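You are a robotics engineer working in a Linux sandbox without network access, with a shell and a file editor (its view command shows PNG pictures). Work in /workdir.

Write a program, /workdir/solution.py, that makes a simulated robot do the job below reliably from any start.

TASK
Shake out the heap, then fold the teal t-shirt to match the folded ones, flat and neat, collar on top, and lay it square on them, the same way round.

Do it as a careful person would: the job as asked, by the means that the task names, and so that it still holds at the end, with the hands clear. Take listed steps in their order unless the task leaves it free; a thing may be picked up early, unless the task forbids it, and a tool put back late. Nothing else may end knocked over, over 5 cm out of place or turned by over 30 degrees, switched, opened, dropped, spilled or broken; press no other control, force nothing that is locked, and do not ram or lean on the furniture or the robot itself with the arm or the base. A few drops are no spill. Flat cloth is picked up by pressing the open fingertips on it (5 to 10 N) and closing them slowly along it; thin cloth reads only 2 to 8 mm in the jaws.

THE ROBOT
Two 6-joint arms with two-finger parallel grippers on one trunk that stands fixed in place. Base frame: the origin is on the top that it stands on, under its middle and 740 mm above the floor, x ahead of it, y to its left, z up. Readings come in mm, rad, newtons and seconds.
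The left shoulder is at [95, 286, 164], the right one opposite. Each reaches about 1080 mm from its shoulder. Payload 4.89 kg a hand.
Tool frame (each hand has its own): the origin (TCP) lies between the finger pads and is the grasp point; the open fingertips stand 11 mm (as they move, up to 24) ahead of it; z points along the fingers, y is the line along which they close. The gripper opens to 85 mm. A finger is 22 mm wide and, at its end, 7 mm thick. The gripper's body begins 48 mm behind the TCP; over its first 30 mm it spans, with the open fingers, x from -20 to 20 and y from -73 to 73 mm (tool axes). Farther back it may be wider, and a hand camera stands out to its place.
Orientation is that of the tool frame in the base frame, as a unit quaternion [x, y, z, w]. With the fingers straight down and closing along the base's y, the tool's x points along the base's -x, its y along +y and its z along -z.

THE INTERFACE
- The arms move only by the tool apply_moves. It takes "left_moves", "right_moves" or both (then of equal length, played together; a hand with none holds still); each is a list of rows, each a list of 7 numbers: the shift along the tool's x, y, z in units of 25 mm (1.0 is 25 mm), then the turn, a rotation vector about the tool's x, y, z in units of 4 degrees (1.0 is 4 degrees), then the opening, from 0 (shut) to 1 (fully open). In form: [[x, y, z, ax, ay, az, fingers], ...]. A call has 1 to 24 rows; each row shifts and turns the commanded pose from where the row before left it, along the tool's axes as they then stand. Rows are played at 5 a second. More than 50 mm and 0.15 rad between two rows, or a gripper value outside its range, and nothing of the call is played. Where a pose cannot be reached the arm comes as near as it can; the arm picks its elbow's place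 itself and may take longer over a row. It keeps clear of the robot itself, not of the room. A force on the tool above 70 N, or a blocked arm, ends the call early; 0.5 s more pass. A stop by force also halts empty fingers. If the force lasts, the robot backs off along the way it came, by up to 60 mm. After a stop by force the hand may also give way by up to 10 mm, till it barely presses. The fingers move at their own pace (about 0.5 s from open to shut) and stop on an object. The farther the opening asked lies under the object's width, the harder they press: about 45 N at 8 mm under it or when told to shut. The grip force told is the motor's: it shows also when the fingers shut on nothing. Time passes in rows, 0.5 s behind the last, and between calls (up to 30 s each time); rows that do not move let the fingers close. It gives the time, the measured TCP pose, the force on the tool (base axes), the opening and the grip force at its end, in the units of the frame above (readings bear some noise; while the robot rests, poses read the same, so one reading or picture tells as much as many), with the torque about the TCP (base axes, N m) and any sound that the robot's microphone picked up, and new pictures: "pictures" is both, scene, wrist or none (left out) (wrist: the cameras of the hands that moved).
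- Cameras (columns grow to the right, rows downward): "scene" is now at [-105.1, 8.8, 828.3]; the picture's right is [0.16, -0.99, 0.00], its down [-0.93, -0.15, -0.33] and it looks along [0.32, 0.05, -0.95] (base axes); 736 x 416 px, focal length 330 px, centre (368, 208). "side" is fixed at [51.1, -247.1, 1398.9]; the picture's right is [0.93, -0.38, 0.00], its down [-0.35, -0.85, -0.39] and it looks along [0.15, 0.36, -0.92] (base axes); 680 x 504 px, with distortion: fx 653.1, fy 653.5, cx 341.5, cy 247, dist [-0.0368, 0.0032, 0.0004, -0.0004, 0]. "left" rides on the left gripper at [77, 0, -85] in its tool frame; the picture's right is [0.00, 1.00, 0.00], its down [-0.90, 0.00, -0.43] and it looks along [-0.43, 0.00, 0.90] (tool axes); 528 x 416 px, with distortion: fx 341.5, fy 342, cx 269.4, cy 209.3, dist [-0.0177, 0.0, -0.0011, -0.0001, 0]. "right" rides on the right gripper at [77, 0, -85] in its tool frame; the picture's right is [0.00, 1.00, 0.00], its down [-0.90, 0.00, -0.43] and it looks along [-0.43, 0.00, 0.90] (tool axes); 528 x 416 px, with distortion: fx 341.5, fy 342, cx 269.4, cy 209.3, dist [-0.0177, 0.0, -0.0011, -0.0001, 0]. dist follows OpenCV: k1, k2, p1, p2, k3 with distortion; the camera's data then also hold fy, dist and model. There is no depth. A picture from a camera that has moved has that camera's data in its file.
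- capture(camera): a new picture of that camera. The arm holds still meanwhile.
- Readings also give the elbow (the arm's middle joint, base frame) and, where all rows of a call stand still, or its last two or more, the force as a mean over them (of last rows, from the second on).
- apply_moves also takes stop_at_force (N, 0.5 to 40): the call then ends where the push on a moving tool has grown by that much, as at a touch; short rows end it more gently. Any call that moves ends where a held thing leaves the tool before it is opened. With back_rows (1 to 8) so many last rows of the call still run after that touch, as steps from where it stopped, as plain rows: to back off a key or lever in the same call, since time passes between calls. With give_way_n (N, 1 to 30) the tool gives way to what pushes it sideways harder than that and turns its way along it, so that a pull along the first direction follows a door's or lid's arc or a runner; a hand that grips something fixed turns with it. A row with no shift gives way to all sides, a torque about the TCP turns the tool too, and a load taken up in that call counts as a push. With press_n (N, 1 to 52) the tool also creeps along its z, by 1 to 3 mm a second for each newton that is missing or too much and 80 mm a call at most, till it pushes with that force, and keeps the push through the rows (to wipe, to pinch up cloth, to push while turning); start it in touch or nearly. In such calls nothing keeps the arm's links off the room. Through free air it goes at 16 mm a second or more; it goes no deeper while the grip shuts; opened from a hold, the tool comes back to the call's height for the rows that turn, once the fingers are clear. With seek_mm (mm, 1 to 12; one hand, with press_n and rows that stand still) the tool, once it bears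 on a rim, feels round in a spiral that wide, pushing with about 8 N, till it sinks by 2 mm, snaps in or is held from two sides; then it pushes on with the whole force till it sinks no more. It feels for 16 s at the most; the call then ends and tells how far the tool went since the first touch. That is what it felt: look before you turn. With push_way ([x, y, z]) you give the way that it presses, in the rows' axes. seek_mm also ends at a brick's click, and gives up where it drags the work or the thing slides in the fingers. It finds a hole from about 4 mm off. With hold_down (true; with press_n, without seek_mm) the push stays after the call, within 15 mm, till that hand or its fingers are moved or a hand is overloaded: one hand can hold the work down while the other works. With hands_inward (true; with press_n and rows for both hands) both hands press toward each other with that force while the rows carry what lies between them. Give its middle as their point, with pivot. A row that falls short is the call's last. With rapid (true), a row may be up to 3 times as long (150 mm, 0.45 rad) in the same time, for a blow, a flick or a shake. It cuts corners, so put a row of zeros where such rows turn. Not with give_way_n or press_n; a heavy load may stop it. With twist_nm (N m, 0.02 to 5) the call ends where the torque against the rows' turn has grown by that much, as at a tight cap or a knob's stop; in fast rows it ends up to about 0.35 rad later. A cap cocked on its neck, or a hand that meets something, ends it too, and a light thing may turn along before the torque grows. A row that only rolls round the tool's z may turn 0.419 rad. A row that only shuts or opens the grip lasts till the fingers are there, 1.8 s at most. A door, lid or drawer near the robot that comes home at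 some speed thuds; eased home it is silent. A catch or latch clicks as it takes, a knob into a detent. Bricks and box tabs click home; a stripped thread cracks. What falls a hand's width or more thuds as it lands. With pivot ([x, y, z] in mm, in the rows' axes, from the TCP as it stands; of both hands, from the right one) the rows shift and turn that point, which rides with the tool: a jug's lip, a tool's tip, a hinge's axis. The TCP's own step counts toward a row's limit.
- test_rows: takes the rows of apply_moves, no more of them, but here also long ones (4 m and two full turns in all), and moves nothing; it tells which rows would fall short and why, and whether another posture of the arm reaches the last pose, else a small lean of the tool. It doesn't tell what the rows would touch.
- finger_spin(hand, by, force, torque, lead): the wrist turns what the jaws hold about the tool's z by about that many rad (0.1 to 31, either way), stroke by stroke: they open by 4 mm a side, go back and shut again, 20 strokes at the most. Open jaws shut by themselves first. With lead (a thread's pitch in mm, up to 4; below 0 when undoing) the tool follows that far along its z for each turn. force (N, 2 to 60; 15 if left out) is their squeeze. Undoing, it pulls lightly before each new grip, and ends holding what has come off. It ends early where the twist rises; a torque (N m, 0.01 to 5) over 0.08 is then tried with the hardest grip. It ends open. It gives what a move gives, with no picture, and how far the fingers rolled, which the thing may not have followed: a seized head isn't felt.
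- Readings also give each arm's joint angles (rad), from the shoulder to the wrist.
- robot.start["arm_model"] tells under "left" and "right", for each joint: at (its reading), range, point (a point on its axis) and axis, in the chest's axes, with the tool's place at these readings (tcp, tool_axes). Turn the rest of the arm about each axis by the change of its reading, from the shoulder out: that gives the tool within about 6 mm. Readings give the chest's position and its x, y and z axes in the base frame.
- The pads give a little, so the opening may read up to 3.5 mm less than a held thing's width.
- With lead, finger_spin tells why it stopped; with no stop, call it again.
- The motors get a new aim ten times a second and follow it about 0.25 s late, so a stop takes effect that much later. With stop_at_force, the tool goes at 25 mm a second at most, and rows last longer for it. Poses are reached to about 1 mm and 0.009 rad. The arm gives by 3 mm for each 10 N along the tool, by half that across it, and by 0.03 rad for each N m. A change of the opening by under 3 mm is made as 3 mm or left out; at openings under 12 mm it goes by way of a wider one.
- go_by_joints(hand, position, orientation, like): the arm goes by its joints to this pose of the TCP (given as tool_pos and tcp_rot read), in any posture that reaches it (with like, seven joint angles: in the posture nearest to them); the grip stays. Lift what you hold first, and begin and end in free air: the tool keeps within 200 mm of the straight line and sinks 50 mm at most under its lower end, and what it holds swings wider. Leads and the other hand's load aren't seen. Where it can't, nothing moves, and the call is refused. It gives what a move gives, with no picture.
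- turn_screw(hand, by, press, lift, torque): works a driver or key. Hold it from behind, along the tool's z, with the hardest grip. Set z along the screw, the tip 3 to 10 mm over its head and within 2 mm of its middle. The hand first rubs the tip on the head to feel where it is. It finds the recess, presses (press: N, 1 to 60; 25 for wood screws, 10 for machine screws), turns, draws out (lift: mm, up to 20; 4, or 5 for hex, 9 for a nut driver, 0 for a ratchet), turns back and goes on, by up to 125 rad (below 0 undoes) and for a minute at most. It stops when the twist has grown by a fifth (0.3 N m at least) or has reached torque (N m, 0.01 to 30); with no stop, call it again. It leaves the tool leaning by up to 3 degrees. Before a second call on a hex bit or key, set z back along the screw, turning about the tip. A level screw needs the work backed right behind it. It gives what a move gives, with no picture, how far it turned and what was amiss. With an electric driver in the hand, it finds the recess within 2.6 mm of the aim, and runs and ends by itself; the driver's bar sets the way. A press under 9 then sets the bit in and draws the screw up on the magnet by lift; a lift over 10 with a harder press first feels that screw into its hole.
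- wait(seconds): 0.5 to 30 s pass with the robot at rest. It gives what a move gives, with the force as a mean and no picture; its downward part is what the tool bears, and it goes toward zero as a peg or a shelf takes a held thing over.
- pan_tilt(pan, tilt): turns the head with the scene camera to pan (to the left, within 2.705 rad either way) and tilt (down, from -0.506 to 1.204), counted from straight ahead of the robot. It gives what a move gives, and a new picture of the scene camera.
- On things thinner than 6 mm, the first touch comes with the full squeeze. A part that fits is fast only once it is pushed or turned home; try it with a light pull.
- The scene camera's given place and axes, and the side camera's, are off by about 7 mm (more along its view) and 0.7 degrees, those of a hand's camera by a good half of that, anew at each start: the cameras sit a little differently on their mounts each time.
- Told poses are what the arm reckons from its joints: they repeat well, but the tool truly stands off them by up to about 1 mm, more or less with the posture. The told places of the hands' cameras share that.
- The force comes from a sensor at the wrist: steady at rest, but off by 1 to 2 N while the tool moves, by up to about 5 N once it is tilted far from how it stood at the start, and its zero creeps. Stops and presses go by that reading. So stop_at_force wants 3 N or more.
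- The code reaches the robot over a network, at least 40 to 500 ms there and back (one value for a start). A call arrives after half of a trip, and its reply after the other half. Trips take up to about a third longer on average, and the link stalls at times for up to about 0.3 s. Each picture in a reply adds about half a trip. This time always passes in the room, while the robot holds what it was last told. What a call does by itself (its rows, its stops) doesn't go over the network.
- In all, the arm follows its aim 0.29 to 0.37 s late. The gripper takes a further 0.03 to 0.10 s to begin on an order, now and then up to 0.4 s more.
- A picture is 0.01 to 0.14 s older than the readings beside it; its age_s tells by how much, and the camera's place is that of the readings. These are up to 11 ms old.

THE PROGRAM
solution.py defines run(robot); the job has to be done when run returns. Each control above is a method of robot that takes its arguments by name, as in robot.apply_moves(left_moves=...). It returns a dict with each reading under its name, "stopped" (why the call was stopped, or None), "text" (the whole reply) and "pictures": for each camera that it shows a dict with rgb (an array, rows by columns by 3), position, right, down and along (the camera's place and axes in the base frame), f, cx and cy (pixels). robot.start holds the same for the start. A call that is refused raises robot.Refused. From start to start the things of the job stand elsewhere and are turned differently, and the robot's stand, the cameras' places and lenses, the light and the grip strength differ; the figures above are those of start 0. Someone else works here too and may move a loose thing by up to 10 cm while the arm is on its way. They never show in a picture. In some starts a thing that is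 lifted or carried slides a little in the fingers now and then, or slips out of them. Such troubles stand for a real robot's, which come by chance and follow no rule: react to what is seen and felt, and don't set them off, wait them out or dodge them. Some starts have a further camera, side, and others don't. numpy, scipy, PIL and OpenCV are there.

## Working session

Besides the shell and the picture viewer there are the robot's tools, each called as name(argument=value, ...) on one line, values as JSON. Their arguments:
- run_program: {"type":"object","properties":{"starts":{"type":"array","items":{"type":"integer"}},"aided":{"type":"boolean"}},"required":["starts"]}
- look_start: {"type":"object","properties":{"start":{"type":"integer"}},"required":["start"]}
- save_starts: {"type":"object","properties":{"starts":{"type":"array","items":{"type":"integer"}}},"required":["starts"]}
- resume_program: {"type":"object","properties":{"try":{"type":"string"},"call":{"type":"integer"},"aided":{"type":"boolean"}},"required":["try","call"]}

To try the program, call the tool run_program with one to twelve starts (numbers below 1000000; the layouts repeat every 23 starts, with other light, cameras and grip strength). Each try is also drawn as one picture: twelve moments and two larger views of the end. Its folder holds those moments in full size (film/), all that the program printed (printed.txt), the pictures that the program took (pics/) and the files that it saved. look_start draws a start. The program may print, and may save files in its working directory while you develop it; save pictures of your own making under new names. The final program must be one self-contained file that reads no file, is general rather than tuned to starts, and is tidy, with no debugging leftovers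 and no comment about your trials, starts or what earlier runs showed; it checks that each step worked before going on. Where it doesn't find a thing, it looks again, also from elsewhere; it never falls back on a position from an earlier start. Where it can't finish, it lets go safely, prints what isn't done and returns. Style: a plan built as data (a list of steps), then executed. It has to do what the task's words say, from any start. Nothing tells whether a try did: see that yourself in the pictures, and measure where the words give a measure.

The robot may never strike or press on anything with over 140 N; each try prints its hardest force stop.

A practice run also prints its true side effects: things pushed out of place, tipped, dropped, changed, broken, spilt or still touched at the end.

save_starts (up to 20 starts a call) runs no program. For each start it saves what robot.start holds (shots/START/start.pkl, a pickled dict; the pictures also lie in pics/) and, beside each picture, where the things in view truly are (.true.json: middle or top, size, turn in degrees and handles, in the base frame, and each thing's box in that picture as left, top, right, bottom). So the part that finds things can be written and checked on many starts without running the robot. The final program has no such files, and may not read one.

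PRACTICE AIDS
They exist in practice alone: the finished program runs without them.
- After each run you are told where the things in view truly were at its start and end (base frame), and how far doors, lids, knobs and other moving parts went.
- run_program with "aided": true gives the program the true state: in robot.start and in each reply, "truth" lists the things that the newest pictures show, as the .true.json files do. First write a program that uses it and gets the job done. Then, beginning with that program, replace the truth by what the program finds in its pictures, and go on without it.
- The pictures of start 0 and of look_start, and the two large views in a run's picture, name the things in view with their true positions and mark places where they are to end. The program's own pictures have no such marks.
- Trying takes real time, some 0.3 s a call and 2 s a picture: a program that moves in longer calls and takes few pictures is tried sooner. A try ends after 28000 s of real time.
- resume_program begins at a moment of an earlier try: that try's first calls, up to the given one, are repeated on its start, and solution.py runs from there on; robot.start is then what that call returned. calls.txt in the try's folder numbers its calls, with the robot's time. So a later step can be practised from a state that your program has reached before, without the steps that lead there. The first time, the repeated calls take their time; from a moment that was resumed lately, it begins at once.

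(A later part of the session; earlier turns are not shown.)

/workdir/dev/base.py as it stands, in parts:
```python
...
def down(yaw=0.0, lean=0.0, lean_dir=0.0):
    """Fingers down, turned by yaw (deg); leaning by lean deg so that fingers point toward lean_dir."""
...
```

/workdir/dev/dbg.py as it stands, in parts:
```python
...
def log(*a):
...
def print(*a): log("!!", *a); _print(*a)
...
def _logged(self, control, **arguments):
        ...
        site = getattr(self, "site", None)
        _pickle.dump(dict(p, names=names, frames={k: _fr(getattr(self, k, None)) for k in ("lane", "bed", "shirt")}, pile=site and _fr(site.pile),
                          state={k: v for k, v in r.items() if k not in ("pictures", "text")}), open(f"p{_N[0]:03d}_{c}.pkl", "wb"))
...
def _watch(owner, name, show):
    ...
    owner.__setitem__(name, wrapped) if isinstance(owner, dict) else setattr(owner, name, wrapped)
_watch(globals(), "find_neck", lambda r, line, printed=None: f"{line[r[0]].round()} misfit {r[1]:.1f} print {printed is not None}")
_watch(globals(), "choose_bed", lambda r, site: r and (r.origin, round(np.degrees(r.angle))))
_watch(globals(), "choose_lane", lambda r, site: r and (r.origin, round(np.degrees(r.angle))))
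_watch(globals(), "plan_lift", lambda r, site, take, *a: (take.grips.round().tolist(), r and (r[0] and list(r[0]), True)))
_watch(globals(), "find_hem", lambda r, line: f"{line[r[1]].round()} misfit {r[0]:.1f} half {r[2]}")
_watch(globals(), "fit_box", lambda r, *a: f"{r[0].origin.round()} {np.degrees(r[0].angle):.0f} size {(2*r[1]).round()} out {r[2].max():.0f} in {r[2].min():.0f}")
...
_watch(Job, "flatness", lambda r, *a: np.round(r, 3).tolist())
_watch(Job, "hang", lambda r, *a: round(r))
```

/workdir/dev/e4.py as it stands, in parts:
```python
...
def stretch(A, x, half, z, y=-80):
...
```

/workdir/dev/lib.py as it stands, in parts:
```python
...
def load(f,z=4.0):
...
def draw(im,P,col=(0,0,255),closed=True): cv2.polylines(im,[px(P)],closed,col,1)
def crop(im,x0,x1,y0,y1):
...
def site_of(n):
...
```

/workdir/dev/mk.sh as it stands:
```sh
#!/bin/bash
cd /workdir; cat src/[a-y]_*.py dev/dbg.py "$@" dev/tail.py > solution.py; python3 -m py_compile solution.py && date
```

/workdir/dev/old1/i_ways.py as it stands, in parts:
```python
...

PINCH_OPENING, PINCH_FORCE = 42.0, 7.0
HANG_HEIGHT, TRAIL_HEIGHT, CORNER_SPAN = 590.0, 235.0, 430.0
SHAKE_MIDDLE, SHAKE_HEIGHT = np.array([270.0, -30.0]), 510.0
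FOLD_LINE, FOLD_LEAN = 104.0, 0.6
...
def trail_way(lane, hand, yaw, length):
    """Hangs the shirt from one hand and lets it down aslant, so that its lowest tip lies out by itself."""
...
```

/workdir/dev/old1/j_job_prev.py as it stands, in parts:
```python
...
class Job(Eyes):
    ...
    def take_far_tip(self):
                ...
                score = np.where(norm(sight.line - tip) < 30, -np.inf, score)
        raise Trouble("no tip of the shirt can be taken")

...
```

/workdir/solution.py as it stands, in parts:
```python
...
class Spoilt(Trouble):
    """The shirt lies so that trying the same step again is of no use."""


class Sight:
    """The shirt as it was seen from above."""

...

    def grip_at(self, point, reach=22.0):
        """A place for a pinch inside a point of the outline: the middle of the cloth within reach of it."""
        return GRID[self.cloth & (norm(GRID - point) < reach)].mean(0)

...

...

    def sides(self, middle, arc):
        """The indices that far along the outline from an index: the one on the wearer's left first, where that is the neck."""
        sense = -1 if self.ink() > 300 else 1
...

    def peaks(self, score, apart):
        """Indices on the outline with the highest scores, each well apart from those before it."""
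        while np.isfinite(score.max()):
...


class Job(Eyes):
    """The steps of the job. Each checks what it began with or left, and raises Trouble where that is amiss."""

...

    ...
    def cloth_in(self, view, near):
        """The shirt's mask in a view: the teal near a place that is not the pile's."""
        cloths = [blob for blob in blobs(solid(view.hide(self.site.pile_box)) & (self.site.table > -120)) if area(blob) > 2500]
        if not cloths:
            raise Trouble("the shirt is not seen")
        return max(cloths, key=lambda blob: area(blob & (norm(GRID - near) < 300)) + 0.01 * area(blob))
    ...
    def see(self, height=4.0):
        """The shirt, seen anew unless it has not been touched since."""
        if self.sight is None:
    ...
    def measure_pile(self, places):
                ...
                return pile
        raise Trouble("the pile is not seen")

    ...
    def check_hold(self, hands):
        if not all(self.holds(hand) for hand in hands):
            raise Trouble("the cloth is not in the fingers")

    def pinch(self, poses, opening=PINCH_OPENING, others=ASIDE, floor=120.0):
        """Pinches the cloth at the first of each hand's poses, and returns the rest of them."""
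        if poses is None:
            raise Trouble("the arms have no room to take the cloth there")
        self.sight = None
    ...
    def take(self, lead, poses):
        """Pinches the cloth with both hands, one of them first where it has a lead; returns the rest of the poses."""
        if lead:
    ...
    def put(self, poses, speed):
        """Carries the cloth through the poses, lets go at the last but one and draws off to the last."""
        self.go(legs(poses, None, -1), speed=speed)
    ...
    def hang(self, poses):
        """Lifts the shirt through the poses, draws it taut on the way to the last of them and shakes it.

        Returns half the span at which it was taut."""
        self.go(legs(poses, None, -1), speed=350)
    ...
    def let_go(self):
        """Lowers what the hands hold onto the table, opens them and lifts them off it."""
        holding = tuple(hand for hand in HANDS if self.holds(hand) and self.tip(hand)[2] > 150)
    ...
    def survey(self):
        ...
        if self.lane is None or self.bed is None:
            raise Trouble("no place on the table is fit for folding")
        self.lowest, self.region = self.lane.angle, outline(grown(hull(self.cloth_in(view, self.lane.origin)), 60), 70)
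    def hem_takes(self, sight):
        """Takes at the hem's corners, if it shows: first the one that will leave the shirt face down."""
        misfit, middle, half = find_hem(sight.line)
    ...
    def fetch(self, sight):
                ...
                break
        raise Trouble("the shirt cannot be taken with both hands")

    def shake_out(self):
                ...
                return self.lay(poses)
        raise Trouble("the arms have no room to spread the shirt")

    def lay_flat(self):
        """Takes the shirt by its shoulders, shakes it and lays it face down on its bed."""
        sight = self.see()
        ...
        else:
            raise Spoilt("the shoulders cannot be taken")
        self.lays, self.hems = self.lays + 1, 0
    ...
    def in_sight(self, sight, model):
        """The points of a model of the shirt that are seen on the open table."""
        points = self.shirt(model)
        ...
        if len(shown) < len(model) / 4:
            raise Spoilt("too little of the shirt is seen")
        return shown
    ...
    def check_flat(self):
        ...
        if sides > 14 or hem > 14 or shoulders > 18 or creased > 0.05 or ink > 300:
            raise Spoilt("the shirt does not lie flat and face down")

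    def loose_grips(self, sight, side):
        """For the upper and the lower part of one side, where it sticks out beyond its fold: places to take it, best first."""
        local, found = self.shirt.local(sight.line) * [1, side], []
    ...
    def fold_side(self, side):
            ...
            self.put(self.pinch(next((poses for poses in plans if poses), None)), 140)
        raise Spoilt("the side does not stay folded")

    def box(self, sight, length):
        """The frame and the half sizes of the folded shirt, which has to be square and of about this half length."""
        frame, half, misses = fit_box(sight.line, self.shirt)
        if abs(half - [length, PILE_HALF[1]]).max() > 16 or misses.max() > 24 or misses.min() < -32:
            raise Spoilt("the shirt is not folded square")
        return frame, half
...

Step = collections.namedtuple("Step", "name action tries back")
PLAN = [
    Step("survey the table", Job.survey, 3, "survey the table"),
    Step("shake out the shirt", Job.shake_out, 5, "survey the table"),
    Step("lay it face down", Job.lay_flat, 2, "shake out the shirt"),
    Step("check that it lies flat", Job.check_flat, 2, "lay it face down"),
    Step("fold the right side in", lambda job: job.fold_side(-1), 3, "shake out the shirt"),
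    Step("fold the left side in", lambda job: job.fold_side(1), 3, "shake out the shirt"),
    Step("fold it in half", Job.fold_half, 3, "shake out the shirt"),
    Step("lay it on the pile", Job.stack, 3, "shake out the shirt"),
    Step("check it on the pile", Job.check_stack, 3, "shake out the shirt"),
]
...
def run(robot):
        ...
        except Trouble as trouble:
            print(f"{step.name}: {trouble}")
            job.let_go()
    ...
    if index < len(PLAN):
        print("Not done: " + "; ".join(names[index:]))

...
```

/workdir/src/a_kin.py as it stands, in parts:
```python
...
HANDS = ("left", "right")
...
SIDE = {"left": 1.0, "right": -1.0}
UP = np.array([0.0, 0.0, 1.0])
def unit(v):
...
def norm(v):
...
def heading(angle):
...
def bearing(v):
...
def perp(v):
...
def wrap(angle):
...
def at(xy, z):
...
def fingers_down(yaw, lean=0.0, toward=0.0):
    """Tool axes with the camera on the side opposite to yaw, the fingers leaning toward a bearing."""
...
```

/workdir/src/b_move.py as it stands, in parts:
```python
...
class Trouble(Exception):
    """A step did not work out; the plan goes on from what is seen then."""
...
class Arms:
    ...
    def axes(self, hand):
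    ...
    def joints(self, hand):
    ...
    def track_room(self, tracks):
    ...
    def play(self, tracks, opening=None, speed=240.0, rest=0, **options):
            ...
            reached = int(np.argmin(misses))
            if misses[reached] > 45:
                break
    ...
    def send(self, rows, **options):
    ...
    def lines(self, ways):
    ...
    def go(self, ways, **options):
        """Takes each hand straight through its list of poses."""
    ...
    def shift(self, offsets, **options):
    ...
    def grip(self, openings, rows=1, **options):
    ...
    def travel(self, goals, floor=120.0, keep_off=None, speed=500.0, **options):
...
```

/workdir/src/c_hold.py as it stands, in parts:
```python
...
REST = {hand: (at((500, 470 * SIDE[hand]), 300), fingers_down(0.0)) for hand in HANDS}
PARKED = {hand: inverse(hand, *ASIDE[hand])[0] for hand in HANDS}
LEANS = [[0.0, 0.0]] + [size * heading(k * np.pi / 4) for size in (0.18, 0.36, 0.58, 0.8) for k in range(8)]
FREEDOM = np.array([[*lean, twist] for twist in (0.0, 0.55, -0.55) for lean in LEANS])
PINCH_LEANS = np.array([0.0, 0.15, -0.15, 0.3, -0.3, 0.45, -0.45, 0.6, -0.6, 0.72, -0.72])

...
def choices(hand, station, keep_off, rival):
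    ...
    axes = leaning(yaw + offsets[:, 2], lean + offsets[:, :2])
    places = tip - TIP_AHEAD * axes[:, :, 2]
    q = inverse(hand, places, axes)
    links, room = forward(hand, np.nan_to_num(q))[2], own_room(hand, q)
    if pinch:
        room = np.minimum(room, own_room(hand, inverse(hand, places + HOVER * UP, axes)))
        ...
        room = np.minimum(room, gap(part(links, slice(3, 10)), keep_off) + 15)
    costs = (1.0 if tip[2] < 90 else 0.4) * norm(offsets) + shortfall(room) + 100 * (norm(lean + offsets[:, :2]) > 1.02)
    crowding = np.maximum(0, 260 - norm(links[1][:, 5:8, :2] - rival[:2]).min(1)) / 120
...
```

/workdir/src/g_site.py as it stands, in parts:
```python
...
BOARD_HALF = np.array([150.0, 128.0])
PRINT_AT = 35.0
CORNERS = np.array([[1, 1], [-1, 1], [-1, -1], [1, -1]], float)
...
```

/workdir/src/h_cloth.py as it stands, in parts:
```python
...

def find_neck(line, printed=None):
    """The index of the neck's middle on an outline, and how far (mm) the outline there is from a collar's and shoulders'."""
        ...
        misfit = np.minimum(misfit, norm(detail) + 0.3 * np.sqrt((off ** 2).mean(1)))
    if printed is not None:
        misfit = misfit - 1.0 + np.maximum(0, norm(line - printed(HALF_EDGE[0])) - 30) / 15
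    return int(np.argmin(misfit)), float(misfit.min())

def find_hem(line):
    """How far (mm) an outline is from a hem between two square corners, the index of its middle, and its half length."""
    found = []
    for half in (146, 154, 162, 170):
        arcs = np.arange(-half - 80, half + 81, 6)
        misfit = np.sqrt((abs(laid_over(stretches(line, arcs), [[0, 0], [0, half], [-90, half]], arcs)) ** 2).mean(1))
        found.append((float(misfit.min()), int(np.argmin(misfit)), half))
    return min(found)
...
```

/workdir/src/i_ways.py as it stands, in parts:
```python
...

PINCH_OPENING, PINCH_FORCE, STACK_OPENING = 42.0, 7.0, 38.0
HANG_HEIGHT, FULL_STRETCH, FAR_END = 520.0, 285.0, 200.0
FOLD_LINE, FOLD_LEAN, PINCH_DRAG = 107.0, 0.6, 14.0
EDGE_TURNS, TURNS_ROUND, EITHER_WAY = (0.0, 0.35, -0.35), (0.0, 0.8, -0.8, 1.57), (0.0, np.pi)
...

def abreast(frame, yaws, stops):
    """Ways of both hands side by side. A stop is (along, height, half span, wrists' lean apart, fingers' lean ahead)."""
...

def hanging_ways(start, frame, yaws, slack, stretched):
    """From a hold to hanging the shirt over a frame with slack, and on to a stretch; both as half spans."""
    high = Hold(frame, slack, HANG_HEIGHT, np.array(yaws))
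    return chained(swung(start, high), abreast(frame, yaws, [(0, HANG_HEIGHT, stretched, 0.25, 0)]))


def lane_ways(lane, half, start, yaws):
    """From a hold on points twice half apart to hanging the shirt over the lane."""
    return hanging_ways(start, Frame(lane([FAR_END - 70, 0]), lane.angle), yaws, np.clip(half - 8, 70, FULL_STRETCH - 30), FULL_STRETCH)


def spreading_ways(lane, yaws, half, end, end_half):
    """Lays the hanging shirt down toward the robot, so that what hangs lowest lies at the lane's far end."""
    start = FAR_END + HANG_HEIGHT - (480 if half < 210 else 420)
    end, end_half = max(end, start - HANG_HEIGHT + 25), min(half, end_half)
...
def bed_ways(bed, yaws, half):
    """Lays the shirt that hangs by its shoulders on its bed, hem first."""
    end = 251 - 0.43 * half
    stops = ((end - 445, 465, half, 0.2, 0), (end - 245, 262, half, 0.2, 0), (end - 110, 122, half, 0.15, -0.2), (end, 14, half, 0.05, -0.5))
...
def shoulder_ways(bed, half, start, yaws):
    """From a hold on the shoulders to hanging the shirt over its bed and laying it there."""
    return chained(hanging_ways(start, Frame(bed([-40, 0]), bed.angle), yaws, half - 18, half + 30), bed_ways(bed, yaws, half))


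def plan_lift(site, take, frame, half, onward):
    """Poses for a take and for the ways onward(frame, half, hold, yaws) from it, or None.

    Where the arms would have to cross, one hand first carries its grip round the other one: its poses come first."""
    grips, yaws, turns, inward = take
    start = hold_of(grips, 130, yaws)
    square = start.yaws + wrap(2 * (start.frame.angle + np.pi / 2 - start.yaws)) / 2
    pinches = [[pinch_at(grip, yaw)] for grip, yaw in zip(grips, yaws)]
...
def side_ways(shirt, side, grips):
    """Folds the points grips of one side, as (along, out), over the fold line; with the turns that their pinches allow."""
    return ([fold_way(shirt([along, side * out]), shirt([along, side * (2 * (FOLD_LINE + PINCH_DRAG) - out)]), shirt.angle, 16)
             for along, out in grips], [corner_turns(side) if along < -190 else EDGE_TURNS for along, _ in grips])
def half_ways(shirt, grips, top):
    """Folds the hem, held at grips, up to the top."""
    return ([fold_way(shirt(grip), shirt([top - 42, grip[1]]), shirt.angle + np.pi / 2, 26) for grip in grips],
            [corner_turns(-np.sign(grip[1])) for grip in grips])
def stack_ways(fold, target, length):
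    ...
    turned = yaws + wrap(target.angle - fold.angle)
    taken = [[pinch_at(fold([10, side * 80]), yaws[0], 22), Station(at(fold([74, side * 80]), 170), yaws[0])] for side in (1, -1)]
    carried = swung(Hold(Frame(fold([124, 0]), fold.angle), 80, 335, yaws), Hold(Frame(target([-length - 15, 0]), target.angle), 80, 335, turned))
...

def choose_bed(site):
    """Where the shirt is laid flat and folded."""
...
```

```bash
cd /workdir; python3 - <<'E'
import re
def sub(f,a,b,n=1):
    s=open(f).read(); assert s.count(a)>=1,(f,a); open(f,'w').write(s.replace(a,b) if n==0 else s.replace(a,b,n))
# moving
sub('src/b_move.py','if misses[reached] > 45:','if reached == 0 or misses[reached] > 45:')
# table clearance
sub('src/c_hold.py','''PINCH_LEANS = np.array(''','''FINGER_CORNERS = np.array([[x, side * y, z] for x in (-11, 11) for side in (-1, 1) for y, z in ((24, TIP_AHEAD), (64, -40))])
PINCH_LEANS = np.array(''')
sub('src/c_hold.py','''    places = tip - TIP_AHEAD * axes[:, :, 2]
    q =''','''    places = tip - TIP_AHEAD * axes[:, :, 2]
    lifts = np.maximum(0, 2 - places[:, 2] - (axes[:, 2] @ FINGER_CORNERS.T).min(1))
    places[:, 2] += lifts
    q =''')
sub('src/c_hold.py','''norm(offsets) + shortfall(room) + 100''','''norm(offsets) + lifts / 30 + shortfall(room) + 100''')
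sub('src/c_hold.py','''PARKED = {''','''DONE = {hand: (at((510, 190 * SIDE[hand]), 320), fingers_down(0.0)) for hand in HANDS}
PARKED = {''')
# neck prior
sub('src/h_cloth.py','def find_neck(line, printed=None):','def find_neck(line, expected=None):')
sub('src/h_cloth.py','''    if printed is not None:
        misfit = misfit - 1.0 + np.maximum(0, norm(line - printed(HALF_EDGE[0])) - 30) / 15''','''    if expected is not None:
        misfit = misfit - 1.0 + np.maximum(0, norm(line - expected) - 30) / 15''')
# ways
sub('src/i_ways.py','''PINCH_OPENING, PINCH_FORCE, STACK_OPENING = 42.0, 7.0, 38.0
HANG_HEIGHT, FULL_STRETCH, FAR_END = 520.0, 285.0, 200.0
FOLD_LINE, FOLD_LEAN, PINCH_DRAG = 107.0, 0.6, 14.0''','''PINCH_OPENING, PINCH_FORCE = 42.0, 7.0
HANG_HEIGHT, FULL_STRETCH, FAR_END, TRAIL_HALF = 520.0, 285.0, 200.0, 235.0
FOLD_LINE, FOLD_ROLL, FOLD_LEAN, STACK_TILT = 107.0, 7.0, 0.6, 0.27''')
sub('src/i_ways.py','''def hanging_ways(start, frame, yaws, slack, stretched):
    """From a hold to hanging the shirt over a frame with slack, and on to a stretch; both as half spans."""
    high = Hold(frame, slack, HANG_HEIGHT, np.array(yaws))
    return chained(swung(start, high), abreast(frame, yaws, [(0, HANG_HEIGHT, stretched, 0.25, 0)]))


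def lane_ways(lane, half, start, yaws):
    """From a hold on points twice half apart to hanging the shirt over the lane."""
    return hanging_ways(start, Frame(lane([FAR_END - 70, 0]), lane.angle), yaws, np.clip(half - 8, 70, FULL_STRETCH - 30), FULL_STRETCH)
''','''def trail_way(trail, pinch):
    """From a pinch to hanging the shirt from one hand, and on to laying it down in a line, its lowest tip first."""
    top = trail([-TRAIL_HALF - 30, 0])
    stops = (at(0.7 * pinch.tip[:2] + 0.3 * top, 330), at(top, 590), at(trail([-15, 0]), 305), at(trail([TRAIL_HALF, 0]), 25))
    return leaving([pinch] + [Station(stop, pinch.yaw) for stop in stops], trail.axes[0])


def hanging_ways(start, frame, yaws, half, stretched):
    """From a hold on points twice half apart to hanging the shirt over a frame with slack, and on to a stretch."""
    high = Hold(frame, np.clip(half - 8, 70, stretched - 30), HANG_HEIGHT, np.array(yaws))
    return chained(swung(start, high), abreast(frame, yaws, [(0, HANG_HEIGHT, stretched, 0.25, 0)]))


def lane_ways(lane, half, start, yaws):
    """From a hold to hanging the shirt over the lane."""
    return hanging_ways(start, Frame(lane([FAR_END - 70, 0]), lane.angle), yaws, half, FULL_STRETCH)
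''')
sub('src/i_ways.py','start = FAR_END + HANG_HEIGHT - (480 if half < 210 else 420)','start = FAR_END + HANG_HEIGHT - np.interp(half, [180, 250], [480, 385])')
sub('src/i_ways.py','end = 251 - 0.43 * half','end = 236 - 0.43 * half')
sub('src/i_ways.py','''    return chained(hanging_ways(start, Frame(bed([-40, 0]), bed.angle), yaws, half - 18, half + 30), bed_ways(bed, yaws, half))''',
'''    return chained(hanging_ways(start, Frame(bed([-40, 0]), bed.angle), yaws, half, 215), bed_ways(bed, yaws, half)[:])''')
sub('src/i_ways.py','bed_ways(bed, yaws, half)[:])','bed_ways(bed, yaws, half))')
sub('src/i_ways.py','''def plan_lift(site, take, frame, half, onward):
    """Poses for a take and for the ways onward(frame, half, hold, yaws) from it, or None.

    Where the arms would have to cross, one hand first carries its grip round the other one: its poses come first."""
    grips, yaws, turns, inward = take
    start = hold_of(grips, 130, yaws)
''','''def plan_lift(site, take, frame, onward):
    """Poses for a take and for the ways onward(frame, half, hold, yaws) from it, or None.

    Where the arms would have to cross, one hand first carries its grip round the other one: its poses come first."""
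    grips, yaws, turns, inward = take
    start = hold_of(grips, 130, yaws)
    half = start.half
''')
sub('src/i_ways.py','2 * (FOLD_LINE + PINCH_DRAG) - out','2 * (FOLD_LINE + FOLD_ROLL) - out')
sub('src/i_ways.py','shirt([top - 42, grip[1]])','shirt([top - 10, grip[1]])')
sub('src/i_ways.py','''    taken = [[pinch_at(fold([10, side * 80]), yaws[0], 22), Station(''','''    taken = [[pinch_at(fold([10, side * 80]), yaws[0], 16)._replace(lean=STACK_TILT * fold.axes[0]),
              Station(''')
sub('src/i_ways.py','''def choose_bed(site):''','''def choose_trail(site, lane):
    """Where the shirt is laid down in a line; the frame's first axis points the way of the hand, toward the pile's side."""
    def directed(frame):
        return Frame(frame.origin, frame.angle + np.copysign(np.pi / 2, frame.local(site.pile.origin)[1]))

    def efforts(frame):
        yaws, grips = np.full(2, frame.angle), frame(both_sides([0, TRAIL_HALF]))
        yield site.plan([trail_way(directed(frame), pinch_at(directed(frame)([-120, 0]), frame.angle))], [TURNS_ROUND])[0]
        pinches = [[pinch_at(grip, frame.angle)] for grip in grips]
        yield site.plan(chained(pinches, lane_ways(lane, TRAIL_HALF, hold_of(grips, 130, yaws), yaws)), [TURNS_ROUND] * 2, HANDS)[0]

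    line = both_sides(np.array([[0, 0], [0, TRAIL_HALF]]), 40)
    best = cheapest(ranked_frames(site, [(site.free, line, 100, 30)], HEADINGS[abs(HEADINGS) < 1.1]), efforts, 2)
    return best and directed(best)


def choose_bed(site):''')
sub('dev/dbg.py','''    log(s)
''','''    if "SHORT" in s or (r["stopped"] and "stop_at_force" not in arguments): s += f" Q {self.joints('left').round(2).tolist()} {self.joints('right').round(2).tolist()}"
    log(s)
''')
sub('dev/dbg.py','lambda r, line, printed=None: f"{line[r[0]].round()} misfit {r[1]:.1f} print {printed is not None}"','lambda r, line, e=None: f"{line[r[0]].round()} misfit {r[1]:.1f} expected {e is not None and e.round()} area {cv2.contourArea(line.astype(np.float32))/1e3:.0f}"')
sub('dev/dbg.py','''_watch(globals(), "choose_lane"''','''_watch(globals(), "choose_trail", lambda r, *a: r and (r.origin, round(np.degrees(r.angle))))
_watch(globals(), "choose_lane"''')
sub('dev/dbg.py','("lane", "bed", "shirt")','("lane", "bed", "shirt", "trail")')
E
cat > dev/t13.py <<'E'
exec(open('/workdir/dev/lib.py').read())
import time
for n in map(int,sys.argv[1:]):
    v,table,G=site_of(n); site=Site(table,G); lane,bed=[F and Frame(*F) for F in pickle.load(open(f'/tmp/frames{n}.pkl','rb'))]; t=time.time(); tr=choose_trail(site,lane)
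    im=v.rgb[...,::-1].copy(); draw(im,G(CORNERS*BOARD_HALF),(0,0,255))
    if tr: draw(im,tr([[-TRAIL_HALF,0],[TRAIL_HALF,0],[TRAIL_HALF-30,20]]),(0,255,0),False)
    draw(im,lane(np.vstack([LANE_EDGE,LANE_EDGE[::-1]*[1,-1]])),(255,255,255))
    f=lambda F:F and '%.0f %s'%(np.degrees(F.angle),F.origin.astype(int))
    print(n,'trail',f(tr),'free %.0f'%sample(site.free,tr(np.c_[np.linspace(-235,235,20),np.zeros(20)])).min() if tr else '','%.0fs'%(time.time()-t),flush=True)
    pickle.dump((crop(im,-200,700,-500,500),'%d trail %s'%(n,f(tr))),open(f'/tmp/plan{n}.pkl','wb'))
E
export OMP_NUM_THREADS=1; (python3 dev/t13.py 0 2 3 7 8 9 > /tmp/a.txt 2>&1 & python3 dev/t13.py 10 15 17 19 5 6 > /tmp/b.txt 2>&1; wait); cat /tmp/a.txt /tmp/b.txt; python3 dev/planshow.py 0 2 3 7 8 9 10 15 17 19 5 6
```

```text
0 trail 75 [264  28] free 100 0s
2 trail 85 [192  10] free 98 1s
3 trail 90 [192  10] free 98 1s
7 trail 95 [186  34] free 101 1s
8 trail 80 [240  16] free 101 0s
9 trail 85 [210  34] free 98 0s
10 trail 35 [ 186 -134] free 95 0s
15 trail 100 [174  28] free 96 1s
17 trail 100 [168  34] free 99 1s
19 trail 90 [192  22] free 94 1s
5 trail 85 [426  -8] free 97 0s
6 trail -70 [396  16] free 98 1s
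```

```bash
cd /workdir; cat > src/j_job.py <<'E'


# ---------------------------------------------------------------- the job

BODY = both_sides(HALF_EDGE[8:11], 12)
HEM = resampled(np.array([[-240.0, 150.0], [-240.0, -150.0]]), 12)
SHOULDERS = both_sides(HALF_EDGE[:5], 12)
ENDS = np.vstack([HEM, SHOULDERS])[abs(np.vstack([HEM, SHOULDERS])[:, 1]) < 85]
OPEN_SIDE, FOLDED_SIDE = resampled(HALF_EDGE[8:11], 10), resampled(np.array([[150, FOLD_LINE], [-220, FOLD_LINE]]), 10)
FIRST_ARCS, LATER_ARCS, NECK_MISFITS, HEM_MISFIT = (150, 130), (195, 172, 150), (2.4, 2.0, 2.0), 7.7
MOST_ROUNDS, SPREAD_AREA, STICKS_OUT, SLEEVES_OUT = 6, 6e4, FOLD_LINE + 38, 222.0


class Spoilt(Trouble):
    """The shirt lies so that trying the same step again is of no use."""


class Sight:
    """The shirt as it was seen from above."""

    def __init__(self, view, cloth):
        self.view, self.cloth = view, cloth
        self.line, self.depth, self.clear = outline(cloth), depth_in(cloth), depth_in(view.seen)

    def grip_at(self, index, reach=26.0):
        """A place for a pinch inside a point of the outline: the middle of the cloth within reach of it."""
        return GRID[self.cloth & (norm(GRID - self.line[index]) < reach)].mean(0)

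    def yaw_at(self, index):
        return bearing(self.line[(index + 8) % len(self.line)] - self.line[index - 8])

    def ink(self):
        return area(grown(self.cloth, -8) & self.view.seen & ~self.view.teal & ~self.view.wood)

    def sides(self, middle, arc):
        """The indices that far along the outline from an index: the one on the wearer's left first, where that is the neck."""
        sense = -1 if self.ink() > 300 else 1
        return [(middle + side * sense * int(arc / CELL)) % len(self.line) for side in (1, -1)]

    def peaks(self, score, apart):
        """Indices on the outline with the highest scores, each well apart from those before it."""
        while np.isfinite(score.max()):
            index = int(np.argmax(score))
            yield index
            score = np.where(norm(self.line - self.line[index]) < apart, -np.inf, score)

    def tips(self, reach, count):
        """Indices of the sharp corners that reach farthest."""
        return list(itertools.islice(self.peaks(reach + 35 * np.minimum(bends(self.line, 24.0), 1.6), 35), count))


class Worker(Eyes):
    """Finds the shirt on the table and handles it."""

    def __init__(self, robot):
        super().__init__(robot)
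        self.site = self.trail = self.lane = self.bed = self.sight = self.region = None
        self.lowest = 0.0

    def cloth_in(self, view, near):
        """The shirt's mask in a view: the teal near a place that is not the pile's."""
        cloths = [blob for blob in blobs(solid(view.hide(self.site.pile_box)) & (self.site.table > -120)) if area(blob) > 2500]
        if not cloths:
            raise Trouble("the shirt is not seen")
        return max(cloths, key=lambda blob: area(blob & (norm(GRID - near) < 300)) + 0.01 * area(blob))

    def expect(self, frame, shape, lowest=0.0):
        """Notes where the shirt is being laid, and on which side of the frame its part that hung lowest will lie."""
        points = frame(resampled(np.vstack([shape, shape[:1]]), 70))
        self.region, self.lowest = points[sample(self.site.table, points) > -40], frame.angle + lowest

    def see(self, height=4.0):
        """The shirt, seen anew unless it has not been touched since."""
        if self.sight is None:
            if self.region is None:
                self.travel(ASIDE, opening=dict.fromkeys(HANDS, 1.0))
                rough = self.cloth_in(self.head_view((300, 0, 0), 15.0), self.lane.origin)
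                self.region = outline(grown(hull(rough), 60), 70)
            points, self.region = self.region, None
            view = self.look(points, height)
            cloth = self.cloth_in(view, points.mean(0))
            unseen = grown(cloth, 8) & ~view.seen & (self.site.free > 12) & (self.site.board > 30)
            if area(unseen) > 500:
                view.add(self.look(GRID[unseen].mean(0) + rim(np.array([120, 120]), 60), height).hide(self.site.pile_box))
                cloth = self.cloth_in(view, points.mean(0))
            self.sight, self.region = Sight(view, cloth), outline(grown(hull(cloth), 30), 70)
        return self.sight

    def measure_pile(self, places):
        for place in places:
            pile = measure_pile(self.look(place + rim(PILE_HALF + 45, 60), PILE_TOP - 5))
            if pile is not None:
                return pile
        raise Trouble("the pile is not seen")

    def holds(self, hand):
        return self.opening[hand] == 0 and self.width(hand) > 1.0

    def check_hold(self, hands):
        if not all(self.holds(hand) for hand in hands):
            raise Trouble("the cloth is not in the fingers")

    def approach(self, poses, others=ASIDE, floor=120.0):
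        """Brings the opened fingers down to the first of each hand's poses."""
        if not poses:
            raise Trouble("the arms have no room to take the cloth there")
        self.sight = None
        hover = {hand: (stops[0][0] + HOVER * UP, stops[0][1]) for hand, stops in poses.items()}
        self.travel({**others, **hover}, floor, opening=dict.fromkeys(poses, PINCH_OPENING / 85))
        self.go(legs(poses, None, 1))

    def squeeze(self, hands, anchor=None):
        """Presses the fingertips on the cloth and shuts them; the finger nearer to an anchor point stays where it is."""
        rows, widths = {}, np.linspace(PINCH_OPENING, 12.5, 5)
        for hand in hands:
            side = 0 if anchor is None else np.sign(self.axes(hand)[:2, 1] @ (anchor - self.tip(hand)[:2]))
            closing = [[0, side * (widths[0] - widths[1]) / 50, 0, 0, 0, 0, width / 85] for width in widths]
            rows[hand] = [[0] * 6 + [widths[0] / 85], *closing, [0] * 7]
        self.send(rows, press_n=PINCH_FORCE)
        self.check_hold(hands)

    def pinch(self, poses, anchor=None, **options):
        """Pinches the cloth at the first of each hand's poses, and returns the rest of them."""
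        self.approach(poses, **options)
        self.squeeze(poses, anchor)
        return legs(poses, 1)

    def take(self, lead, poses):
        """Pinches the cloth with both hands, one of them first where it has a lead; returns the rest of the poses."""
        if lead:
            self.go(self.pinch(lead), speed=200)
            self.pinch({hand: stops for hand, stops in poses.items() if hand not in lead}, others={}, floor=200.0)
        else:
            self.pinch(poses)
        return legs(poses, 1)

    def put(self, poses, speed):
        """Carries the cloth through the poses, lets go at the last but one and draws off to the last."""
        self.go(legs(poses, None, -1), speed=speed)
        self.grip(dict.fromkeys(poses, 0.4))
        self.go(legs(poses, -1))

    def shake(self, hands, way, slack=np.zeros(3)):
        """Swings the hands to and fro along a level direction, after each has given the cloth some slack."""
        stroke = at(90 * way, 30)
        if self.track_room(self.lines({hand: [(self.place(hand) + stroke, self.axes(hand))] for hand in hands})) < 0:
            stroke = -80 * UP
        shifts = [0 * stroke] + [stroke, 0 * stroke, -stroke, 0 * stroke] * 2 + [0 * stroke] * 2
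        self.send({hand: [[*self.axes(hand).T @ shift / 25, 0, 0, 0, 0] for shift in [-SIDE[hand] * slack] + shifts]
                   for hand in hands}, rapid=True)
        self.check_hold(hands)

    def hang(self, poses):
        """Lifts the shirt through the poses, draws it taut on the way to the last of them and shakes it.

        Returns half the span at which it was taut."""
        self.go(legs(poses, None, -1), speed=350)
        self.check_hold(HANDS)
        self.go(legs(poses, -1), stop_at_force=3, speed=60)
        self.check_hold(HANDS)
        span = self.tip("left") - self.tip("right")
        self.shake(HANDS, -perp(unit(span[:2])), 10 * unit(span))
        return norm(span) / 2

    def lay(self, poses):
        self.go(legs(poses, None, 1), rest=3)
        self.check_hold(HANDS)
        self.put(legs(poses, 1), 240)

    def lay_line(self, poses):
        """Hangs the shirt from one hand, shakes it and lays it along the trail."""
        self.go(legs(poses, None, 2), speed=400)
        self.check_hold(poses)
        self.expect(self.trail, CORNERS * [TRAIL_HALF + 50, 110], np.pi)
        self.shake(poses, self.trail.axes[0])
        self.put(legs(poses, 2), 300)

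    def let_go(self):
        """Lowers what the hands hold onto the table, opens them and lifts them off it."""
        holding = tuple(hand for hand in HANDS if self.holds(hand) and self.tip(hand)[2] > 150)
        shut = [hand for hand in HANDS if self.opening[hand] < 0.9]
        with contextlib.suppress(Trouble):
            if holding:
                self.region, self.lowest = None, self.lane.angle
                middle = np.mean([self.tip(hand)[:2] for hand in holding], 0)
                for end in (-60, 30):
                    poses = self.onward(holding, [[Station(at(0.7 * (self.tip(hand)[:2] - middle) + self.lane([along, 0]), z), self.yaw(hand))
                                                   for along, z in ((FAR_END - 80, self.tip(hand)[2]), (end, 70))] for hand in holding], TURNS_ROUND)
                    if poses:
                        self.go(poses)
                        break
        with contextlib.suppress(Trouble):
            if shut:
                self.sight = None
                self.grip(dict.fromkeys(shut, 0.5))
                self.shift({hand: max(5.0, 150 - self.tip(hand)[2]) * UP for hand in shut})
        self.unwind()


class Job(Worker):
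    """The steps of the job. Each checks what it began with or left, and raises Trouble where that is amiss."""

    def __init__(self, robot):
        super().__init__(robot)
        self.shirt, self.on_pile, self.by_hem, self.rounds, self.lays = None, False, False, 0, 0

    def survey(self):
        self.keep_off = self.sight = None
        self.travel(ASIDE, opening=dict.fromkeys(HANDS, 1.0))
        view = self.head_view((300, 0, 0), 0.0)
        table, rough = find_table(view), find_pile(view.level(PILE_TOP - 5))
        places = ([] if rough is None else [rough.origin]) + [np.array([330.0, y]) for y in (400, -400, 0)]
        self.site = Site(table, self.measure_pile(places))
        self.keep_off = self.site.pile_rods
        self.lane, self.bed = choose_lane(self.site), choose_bed(self.site)
        self.trail = self.lane and choose_trail(self.site, self.lane)
        if self.trail is None or self.bed is None:
            raise Trouble("no place on the table is fit for folding")
        self.region = outline(grown(hull(self.cloth_in(view, self.lane.origin)), 60), 70)

    def lift_heap(self):
        """Takes the top layer near the shirt's middle, feeling down for it step by step, and shakes the shirt out from there."""
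        base, self.on_pile, self.by_hem = PILE_TOP * self.on_pile, False, False
        if base:
            spots = self.site.pile(self.dice.uniform(-50, 50, (12, 2)))
        else:
            depth = np.minimum(self.see().depth, self.site.free - 20)
            spots = GRID[depth >= min(60.0, 0.7 * depth.max())]
            spots = spots[self.dice.integers(len(spots), size=12)]
        plans = (self.site.plan([trail_way(self.trail, pinch_at(spot, 0.0, base + 34))], [TURNS_ROUND])[1] for spot in spots)
        poses = next((poses for poses in plans if poses), None)
        self.approach(poses)
        hand, = poses
        for drop in (12, 11, 0):
            self.grip({hand: 0.0})
            if self.holds(hand):
                break
            self.shift({hand: -max(drop, 1) * UP}, opening={hand: PINCH_OPENING / 85})
        else:
            if base:
                raise Trouble("the shirt is not on the pile")
            self.squeeze(poses)
        self.lay_line(legs(poses, 1))

    def hang_by_tip(self):
        """Shakes the shirt out from the tip that hung lowest, so that it lies with two opposite corners at its ends."""
        sight = self.see()
        for tip in sight.tips(sight.line @ heading(self.lowest), 5):
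            pinch = pinch_at(sight.grip_at(tip), sight.yaw_at(tip))
            turns = self.site.pinch_turns(pinch.tip[:2], pinch.yaw, TURNS_ROUND)
            poses = turns and self.site.plan([trail_way(self.trail, pinch)], [turns])[1]
            if poses:
                self.rounds = self.lays = 0
                return self.lay_line(self.pinch(poses))
        raise Spoilt("no tip of the shirt can be taken")

    def neck_in(self, sight):
        """The index of the neck on the outline, or None where the shoulders do not show or were taken too often."""
        printed = find_print(sight.view, sight.cloth)
        expected = printed and printed(HALF_EDGE[0])
        if self.by_hem and not printed:
            along, across = self.lane.local(sight.line).T
            expected = sight.line[np.argmax(along - 2 * abs(across))]
        neck, misfit = find_neck(sight.line, expected)
        width = np.ptp(sight.line @ unit(np.subtract(*sight.line[sight.sides(neck, 110)])))
        if self.lays < len(NECK_MISFITS) and area(sight.cloth) > 8e4 and width > 330 and (self.by_hem or misfit < NECK_MISFITS[self.lays]):
            return neck
        return None

    def hem_takes(self, sight):
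        """Takes at the hem's corners, if it shows: first the one that will leave the shirt face down."""
        misfit, middle, half = find_hem(sight.line, self.lowest)
        yaw = bearing(sight.line[(middle + 50) % len(sight.line)] - sight.line[middle - 50])
        grips = np.array([sight.grip_at(index) for index in sight.sides(middle, -half)])
        for order, inward in ((1, perp(heading(yaw))), (-1, None)) if misfit < HEM_MISFIT else ():
            turns = [self.site.pinch_turns(grip, yaw, corner_turns(-np.sign((grip - grips.mean(0)) @ heading(yaw)))) for grip in grips[::order]]
            if all(turns):
                yield Take(grips[::order], [yaw, yaw], turns, inward)

    def tip_takes(self, sight):
        """Takes at the tip that hung lowest and the one farthest from it, or at the next best ones."""
        pairs = [(first + second, low, far) for first, low in enumerate(sight.tips(sight.line @ heading(self.lowest), 3))
                 for second, far in enumerate(sight.tips(norm(sight.line - sight.line[low]), 4))]
        for _, *pair in sorted(pairs):
            pair.sort(key=lambda index: -sight.line[index] @ perp(heading(self.lane.angle / 2)))
            grips, yaws = np.array([sight.grip_at(index, 30) for index in pair]), [sight.yaw_at(index) for index in pair]
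            turns = [self.site.pinch_turns(grip, yaw, TURNS_ROUND) for grip, yaw in zip(grips, yaws)]
            if all(turns) and norm(grips[0] - grips[1]) > 130:
                yield Take(grips, yaws, turns, None)

    def spread_once(self, sight):
        """Takes the shirt by its hem, or else by two tips, stretches it, shakes it and spreads it on the lane."""
        for take, by_hem in itertools.chain(zip(self.hem_takes(sight), [True] * 2), zip(self.tip_takes(sight), [False] * 12)):
            lift = plan_lift(self.site, take, self.lane, lane_ways)
            if lift:
                break
        else:
            raise Spoilt("the shirt cannot be taken with both hands")
        self.rounds, self.lays, self.by_hem = self.rounds + 1, 0, False
        half = self.hang(self.take(*lift)) - 8
        for span in (half, 0.8 * half):
            for _, ways in spreading_options(self.site, self.lane, [self.yaw(hand) for hand in HANDS], span):
                poses = self.onward(HANDS, ways, TURNS_ROUND[:3])
                if poses:
                    self.expect(self.lane, np.vstack([LANE_EDGE, LANE_EDGE[::-1] * [1, -1]]) * [1.12, 1.25])
                    self.lay(poses)
                    self.by_hem = by_hem and 125 < half < 185
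                    return
        raise Trouble("the arms have no room to spread the shirt")

    def spread_out(self):
        """Goes from corners to corners until the shoulders show."""
        while self.neck_in(self.see()) is None:
            if self.rounds >= MOST_ROUNDS or (self.rounds and area(self.see().cloth) < SPREAD_AREA):
                raise Spoilt("the shirt is still tangled")
            self.spread_once(self.see())

    def lay_flat(self):
        """Takes the shirt by its shoulders, shakes it and lays it face down on its bed."""
        sight = self.see()
        neck, lift = self.neck_in(sight), None
        for arc in () if neck is None else LATER_ARCS if self.lays else FIRST_ARCS:
            spots = sight.sides(neck, arc)
            yaws = [sight.yaw_at(spot) for spot in spots]
            grips = sight.line[spots] + 8 * np.array([perp(heading(yaw)) for yaw in yaws])
            turns = [self.site.pinch_turns(grip, yaw, EDGE_TURNS) for grip, yaw in zip(grips, yaws)]
            lift = all(turns) and plan_lift(self.site, Take(grips, yaws, turns, unit(grips.mean(0) - sight.line[neck])), self.bed, shoulder_ways)
            if lift:
                break
        if not lift:
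            self.lays = len(NECK_MISFITS)
            raise Spoilt("the shoulders cannot be taken")
        self.lays, self.by_hem = self.lays + 1, False
        poses, count = self.take(*lift), len(bed_ways(self.bed, (0, 0), 0)[0])
        half = self.hang(legs(poses, None, -count)) - 6
        self.expect(self.bed, EDGE * 1.06, np.pi)
        self.lay(self.onward(HANDS, bed_ways(self.bed, squared([self.yaw(hand) for hand in HANDS], self.bed), half)) or legs(poses, -count))
        self.shirt = self.bed

    def in_sight(self, sight, model):
        """The points of a model of the shirt that are seen on the open table."""
        points = self.shirt(model)
        return model[(sample(self.site.free, points) > 5) & (sample(sight.clear, points) > 8)]

    def refit(self, sight, model):
        for scale in (20.0, 8.0):
            shown = self.in_sight(sight, model)
            if len(shown) < len(model) / 4:
                raise Spoilt("too little of the shirt is seen")
            self.shirt, _ = fit_edge(sight.depth, shown, self.shirt, scale)

    def flatness(self, sight):
        """How far the sides, the hem and the shoulders lie off their places, the share in creases, the print seen and the sleeves' reach."""
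        self.refit(sight, np.vstack([BODY, HEM, SHOULDERS]))
        off = [np.percentile([0, *abs(sample(sight.depth, self.shirt(self.in_sight(sight, model))))], 90) for model in (BODY, HEM, SHOULDERS)]
        across = self.shirt.local(sight.line)[:, 1]
        sleeves = [(side * across).max() for side in (1, -1) if len(self.in_sight(sight, np.array([[90, side * SLEEVES_OUT]])))]
        return (*off, creases(sight.view, filled(self.shirt(CORNERS * [225, 150]))), sight.ink(), min(sleeves, default=SLEEVES_OUT))

    def check_flat(self):
        sight = self.see()
        sides, hem, shoulders, creased, ink, sleeves = self.flatness(sight)
        if sides > 14 or hem > 14 or shoulders > 18 or creased > 0.05 or ink > 300:
            raise Spoilt("the shirt does not lie flat and face down")
        if sleeves < SLEEVES_OUT and self.neck_in(sight) is not None:
            raise Spoilt("a sleeve is rolled in")

    def fold(self, poses, toward, speed):
        """Pinches an edge without drawing the shirt along, and carries it over to where a mirror shows the pinch."""
        rest = self.pinch(poses, self.shirt.origin)
        for hand, stops in rest.items():
            drift = (self.place(hand) - poses[hand][0][0])[:2]
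            shares = np.minimum(1, np.arange(1, len(stops) + 1) / (len(stops) - 1))
            rest[hand] = [(place + at(drift - 2 * share * (drift @ toward) * toward, 0), axes) for (place, axes), share in zip(stops, shares)]
        self.put(rest, speed)

    def loose_grips(self, sight, side):
        """For the upper and the lower part of one side, where it sticks out beyond its fold: places to take it, best first."""
        local, found = self.shirt.local(sight.line) * [1, side], []
        for region, slant in ((local[:, 0] > -70, 0.45), (local[:, 0] <= -70, -0.25)):
            score = np.where(region & (local[:, 1] > STICKS_OUT), local @ [slant, 1], -np.inf)
            grips = (sight.grip_at(index, 22) for index in sight.peaks(score, 25))
            found.append([self.shirt.local(grip) * [1, side] for grip in
                          itertools.islice((grip for grip in grips if self.site.pinch_turns(grip, self.shirt.angle)), 4)])
        return [grips for grips in found if grips]

    def fold_side(self, side):
        """Folds the right side (-1) or, after it, the left one (1) onto the back."""
        for attempt in range(4):
            sight = self.see(8.0)
            edges = [FOLDED_SIDE if attempt else OPEN_SIDE, (FOLDED_SIDE if side > 0 else OPEN_SIDE) * [1, -1]]
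            self.refit(sight, np.vstack([ENDS, *edges]) * [1, side])
            found = self.loose_grips(sight, side)
            if not found:
                return
            pairs = sorted(itertools.product(*map(enumerate, found)), key=lambda pair: sum(rank for rank, _ in pair))
            options = [[grip for _, grip in pair] for pair in pairs[:6]] + [[grip] for grips in found for grip in grips[:2]]
            plans = (self.site.plan(*side_ways(self.shirt, side, grips))[1] for grips in options)
            self.fold(next((poses for poses in plans if poses), None), self.shirt.axes[1], 140)
        raise Spoilt("the side does not stay folded")

    def box(self, sight, length):
        """The frame and the half sizes of the folded shirt, which has to be square and of about this half length."""
        frame, half, misses = fit_box(sight.line, self.shirt)
        if abs(half - [length, PILE_HALF[1]]).max() > 16 or misses.max() > 24 or misses.min() < -32:
            raise Spoilt("the shirt is not folded square")
        return frame, half

    def fold_half(self):
        sight = self.see(8.0)
        self.shirt, half = self.box(sight, 230)
        local = self.shirt.local(sight.line)
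        hem = local[local[:, 0] < 30 - half[0]]
        grips = np.array([hem[np.argsort(abs(hem[:, 1] - across))[:8]].mean(0) + [9, 0] for across in (half[1] - 24, 24 - half[1])])
        self.fold(self.site.plan(*half_ways(self.shirt, grips, local[:, 0].max()))[1], self.shirt.axes[0], 160)
        self.expect(self.shirt, CORNERS * [160, 150] + [117, 0])

    def stack(self):
        self.site = Site(self.site.table, self.measure_pile([self.site.pile.origin]))
        self.keep_off = self.site.pile_rods
        packet, half = self.box(self.see(18.0), PILE_HALF[0])
        ways, turns = stack_ways(Frame(packet([-half[0], 0]), packet.angle), Frame(self.site.pile([half[0], 0]), self.site.pile.angle), 2 * half[0])
        poses = self.pinch(self.site.plan(ways, turns)[1], packet.origin)
        self.go(legs(poses, None, -5), speed=180, rest=2)
        self.on_pile = True
        self.put(legs(poses, -5), 120)

    def neatness(self):
        """Of the shirt on the pile: where its collar lies, its turn, how far its edges lie beyond the pile's and how far a part sticks out."""
        pile = self.site.pile
        view = self.look(pile(rim(PILE_HALF + 70, 60)), PILE_TOP + 15)
        cloths = blobs(solid(view) & filled(pile(CORNERS * (PILE_HALF + 120))))
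        printed = cloths and find_print(view, cloths[0])
        if not printed:
            raise Spoilt("the print is not on top")
        box, half, misses = fit_box(outline(cloths[0]), pile)
        beyond = (abs(pile.local(box(CORNERS * half))) - PILE_HALF).max()
        return (*pile.local(printed(HALF_EDGE[0])), wrap(printed.angle + np.pi - pile.angle), beyond, misses.max())

    def check_stack(self):
        along, across, turn, beyond, out = self.neatness()
        if abs(along - COLLAR_AT) > 25 or abs(across) > 24 or abs(turn) > 0.17 or beyond > 22 or out > 13:
            raise Spoilt("the shirt does not lie neatly on the pile")


Step = collections.namedtuple("Step", "name action tries back")
PLAN = [
    Step("survey the table", Job.survey, 3, "survey the table"),
    Step("shake out the heap", Job.lift_heap, 4, "survey the table"),
    Step("shake it out from a tip", Job.hang_by_tip, 3, "shake out the heap"),
    Step("spread it out", Job.spread_out, 3, "shake out the heap"),
    Step("lay it face down", Job.lay_flat, 2, "spread it out"),
    Step("check that it lies flat", Job.check_flat, 2, "spread it out"),
    Step("fold the right side in", lambda job: job.fold_side(-1), 3, "shake out the heap"),
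    Step("fold the left side in", lambda job: job.fold_side(1), 3, "shake out the heap"),
    Step("fold it in half", Job.fold_half, 3, "shake out the heap"),
    Step("lay it on the pile", Job.stack, 3, "shake out the heap"),
    Step("check it on the pile", Job.check_stack, 3, "shake out the heap"),
]
TIME_LIMIT, MOST_TROUBLES = 1500.0, 80


def run(robot):
    job, names = Job(robot), [step.name for step in PLAN]
    index, tries, troubles = 0, 0, 0
    while index < len(PLAN) and troubles < MOST_TROUBLES and job.now["clock"] < TIME_LIMIT:
        step = PLAN[index]
        try:
            step.action(job)
            index, tries = index + 1, 0
        except Trouble as trouble:
            print(f"{step.name}: {trouble}")
            job.let_go()
            tries, troubles = tries + 1, troubles + 1
            if isinstance(trouble, Spoilt) or tries >= step.tries:
                index, tries = names.index(step.back), 0
    job.let_go()
    with contextlib.suppress(Trouble):
        job.travel(DONE, opening=dict.fromkeys(HANDS, 1.0))
    if index < len(PLAN):
        print("Not done: " + "; ".join(names[index:]))
E
python3 - <<'E'
def sub(f,a,b,n=1):
    s=open(f).read(); assert s.count(a)>=1,(f,a); open(f,'w').write(s.replace(a,b,n))
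sub('src/h_cloth.py','''def find_hem(line):
    """How far (mm) an outline is from a hem between two square corners, the index of its middle, and its half length."""
    found = []
''','''def find_hem(line, facing):
    """How far (mm) an outline is from a hem between two square corners, the index of its middle, and its half length.

    A hem that faces the given way is the likelier one."""
    found, likely = [], 3 * unit(np.roll(line, -50, 0) - np.roll(line, 50, 0)) @ perp(heading(facing))
''')
sub('src/h_cloth.py','''arcs)) ** 2).mean(1))
        found''','''arcs)) ** 2).mean(1)) - likely
        found''')
sub('src/g_site.py','PRINT_AT = 35.0','PRINT_AT, COLLAR_AT = 35.0, -105.0')
sub('src/i_ways.py','''def abreast(''','''def squared(yaws, frame):
    """The yaws nearest to these with which the fingers close along a frame's first axis."""
    return yaws + wrap(2 * (frame.angle + np.pi / 2 - np.array(yaws))) / 2


def abreast(''')
sub('src/i_ways.py','''    half = start.half
    square = start.yaws + wrap(2 * (start.frame.angle + np.pi / 2 - start.yaws)) / 2
''','''    half, square = start.half, squared(yaws, start.frame)
''')
sub('dev/dbg.py','lambda r, line: f"{line[r[1]].round()} misfit','lambda r, line, f: f"{line[r[1]].round()} misfit')
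sub('dev/dbg.py','''_watch(Job, "hang"''','''_watch(Job, "neatness", lambda r, *a: np.round(r, 2).tolist())
_watch(Job, "hang"''')
E
cat /tmp/q6.py | head -30; cat dev/data.py
```

```text
exec(open('/workdir/dev/lib.py').read())
R=[]
for key,v,m,t in dataset():
    L=outline(m); mis,i,half=find_hem(L); C=np.array(t['own_corners'])[:,:2]
    ends=L[[(i+s*int(half/CELL))%len(L) for s in (1,-1)]]
    d=[min(max(norm(ends-C[[a,b]])),max(norm(ends-C[[b,a]]))) for a,b in ((0,1),(2,3))]
    R.append((mis,key,half,d,v,m,L,ends,C))
R.sort(key=lambda r:r[0]); ims=[];labs=[]
for mis,key,half,d,v,m,L,ends,C in R[:70]:
    print('%.1f %s %d %s'%(mis,key,half,np.round(d)))
    if min(d)>45 and mis<11:
        im=v.rgb[...,::-1].copy()
        for e in ends: cv2.circle(im,tuple(px(e).tolist()),4,(0,0,255),-1)
        for j,P in enumerate(C): cv2.drawMarker(im,tuple(px(P).tolist()),[(0,0,255),(0,0,255),(0,255,255),(0,255,255)][j],cv2.MARKER_CROSS,7,1)
        c=L.mean(0); ims.append(crop(im,c[0]-290,c[0]+290,c[1]-290,c[1]+290)); labs.append(key.replace('_start',' ')[:11]+' %.1f'%mis)
mont(ims,'/workdir/dev/a.png',6,1,labs)
# builds /tmp/data.pkl: laid-out shirts with truth
exec(open('/workdir/dev/lib.py').read())
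import os
try: D=pickle.load(open('/tmp/data.pkl','rb'))
except Exception: D={}
for f in sorted(glob.glob('/workdir/runs/0*/p[0-9]*_[lr]*.pkl')):
    key=f.split('runs/')[1][:-4]
    if key in D or key[:3]<'009': continue
    p=pickle.load(open(f,'rb')); T=p['state'].get('truth') or []; D[key]=None
    t=[t for t in (T if isinstance(T,list) else T['things']) if t['name']=='teal t-shirt']
    if not t or t[0]['top_z']>75 or t[0]['lies_open']<0.33 or any('pile' in n or 'stack' in n or 'fold' in n for n in p.get('names',[])): continue
    t=t[0]; n=int(key.split('start')[1].split('/')[0]); v=load(f); G=pile_of(n)
    v.hide(np.array([at(c,z) for c in G(CORNERS*(PILE_HALF+12)) for z in (8,PILE_TOP)]))
    B=blobs(solid(v))
    if not B: continue
    m=max(B,key=lambda b:area(b&(norm(GRID-np.mean(t['own_corners'],0)[:2])<250)))
    if area(m)<3e4: continue
    v.camera=v.cover=None
    D[key]=dict(view=v,cloth=np.packbits(m),truth=t,names=p.get('names'))
    for k in ('teal','purple','wood','seen'): setattr(v,k,np.packbits(getattr(v,k)))
    v.rgb=cv2.imencode('.png',v.rgb*grown(m,30)[...,None])[1]; D[key]['view']=v.__dict__
pickle.dump(D,open('/tmp/data.pkl','wb')); print(sum(d is not None for d in D.values()))
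```

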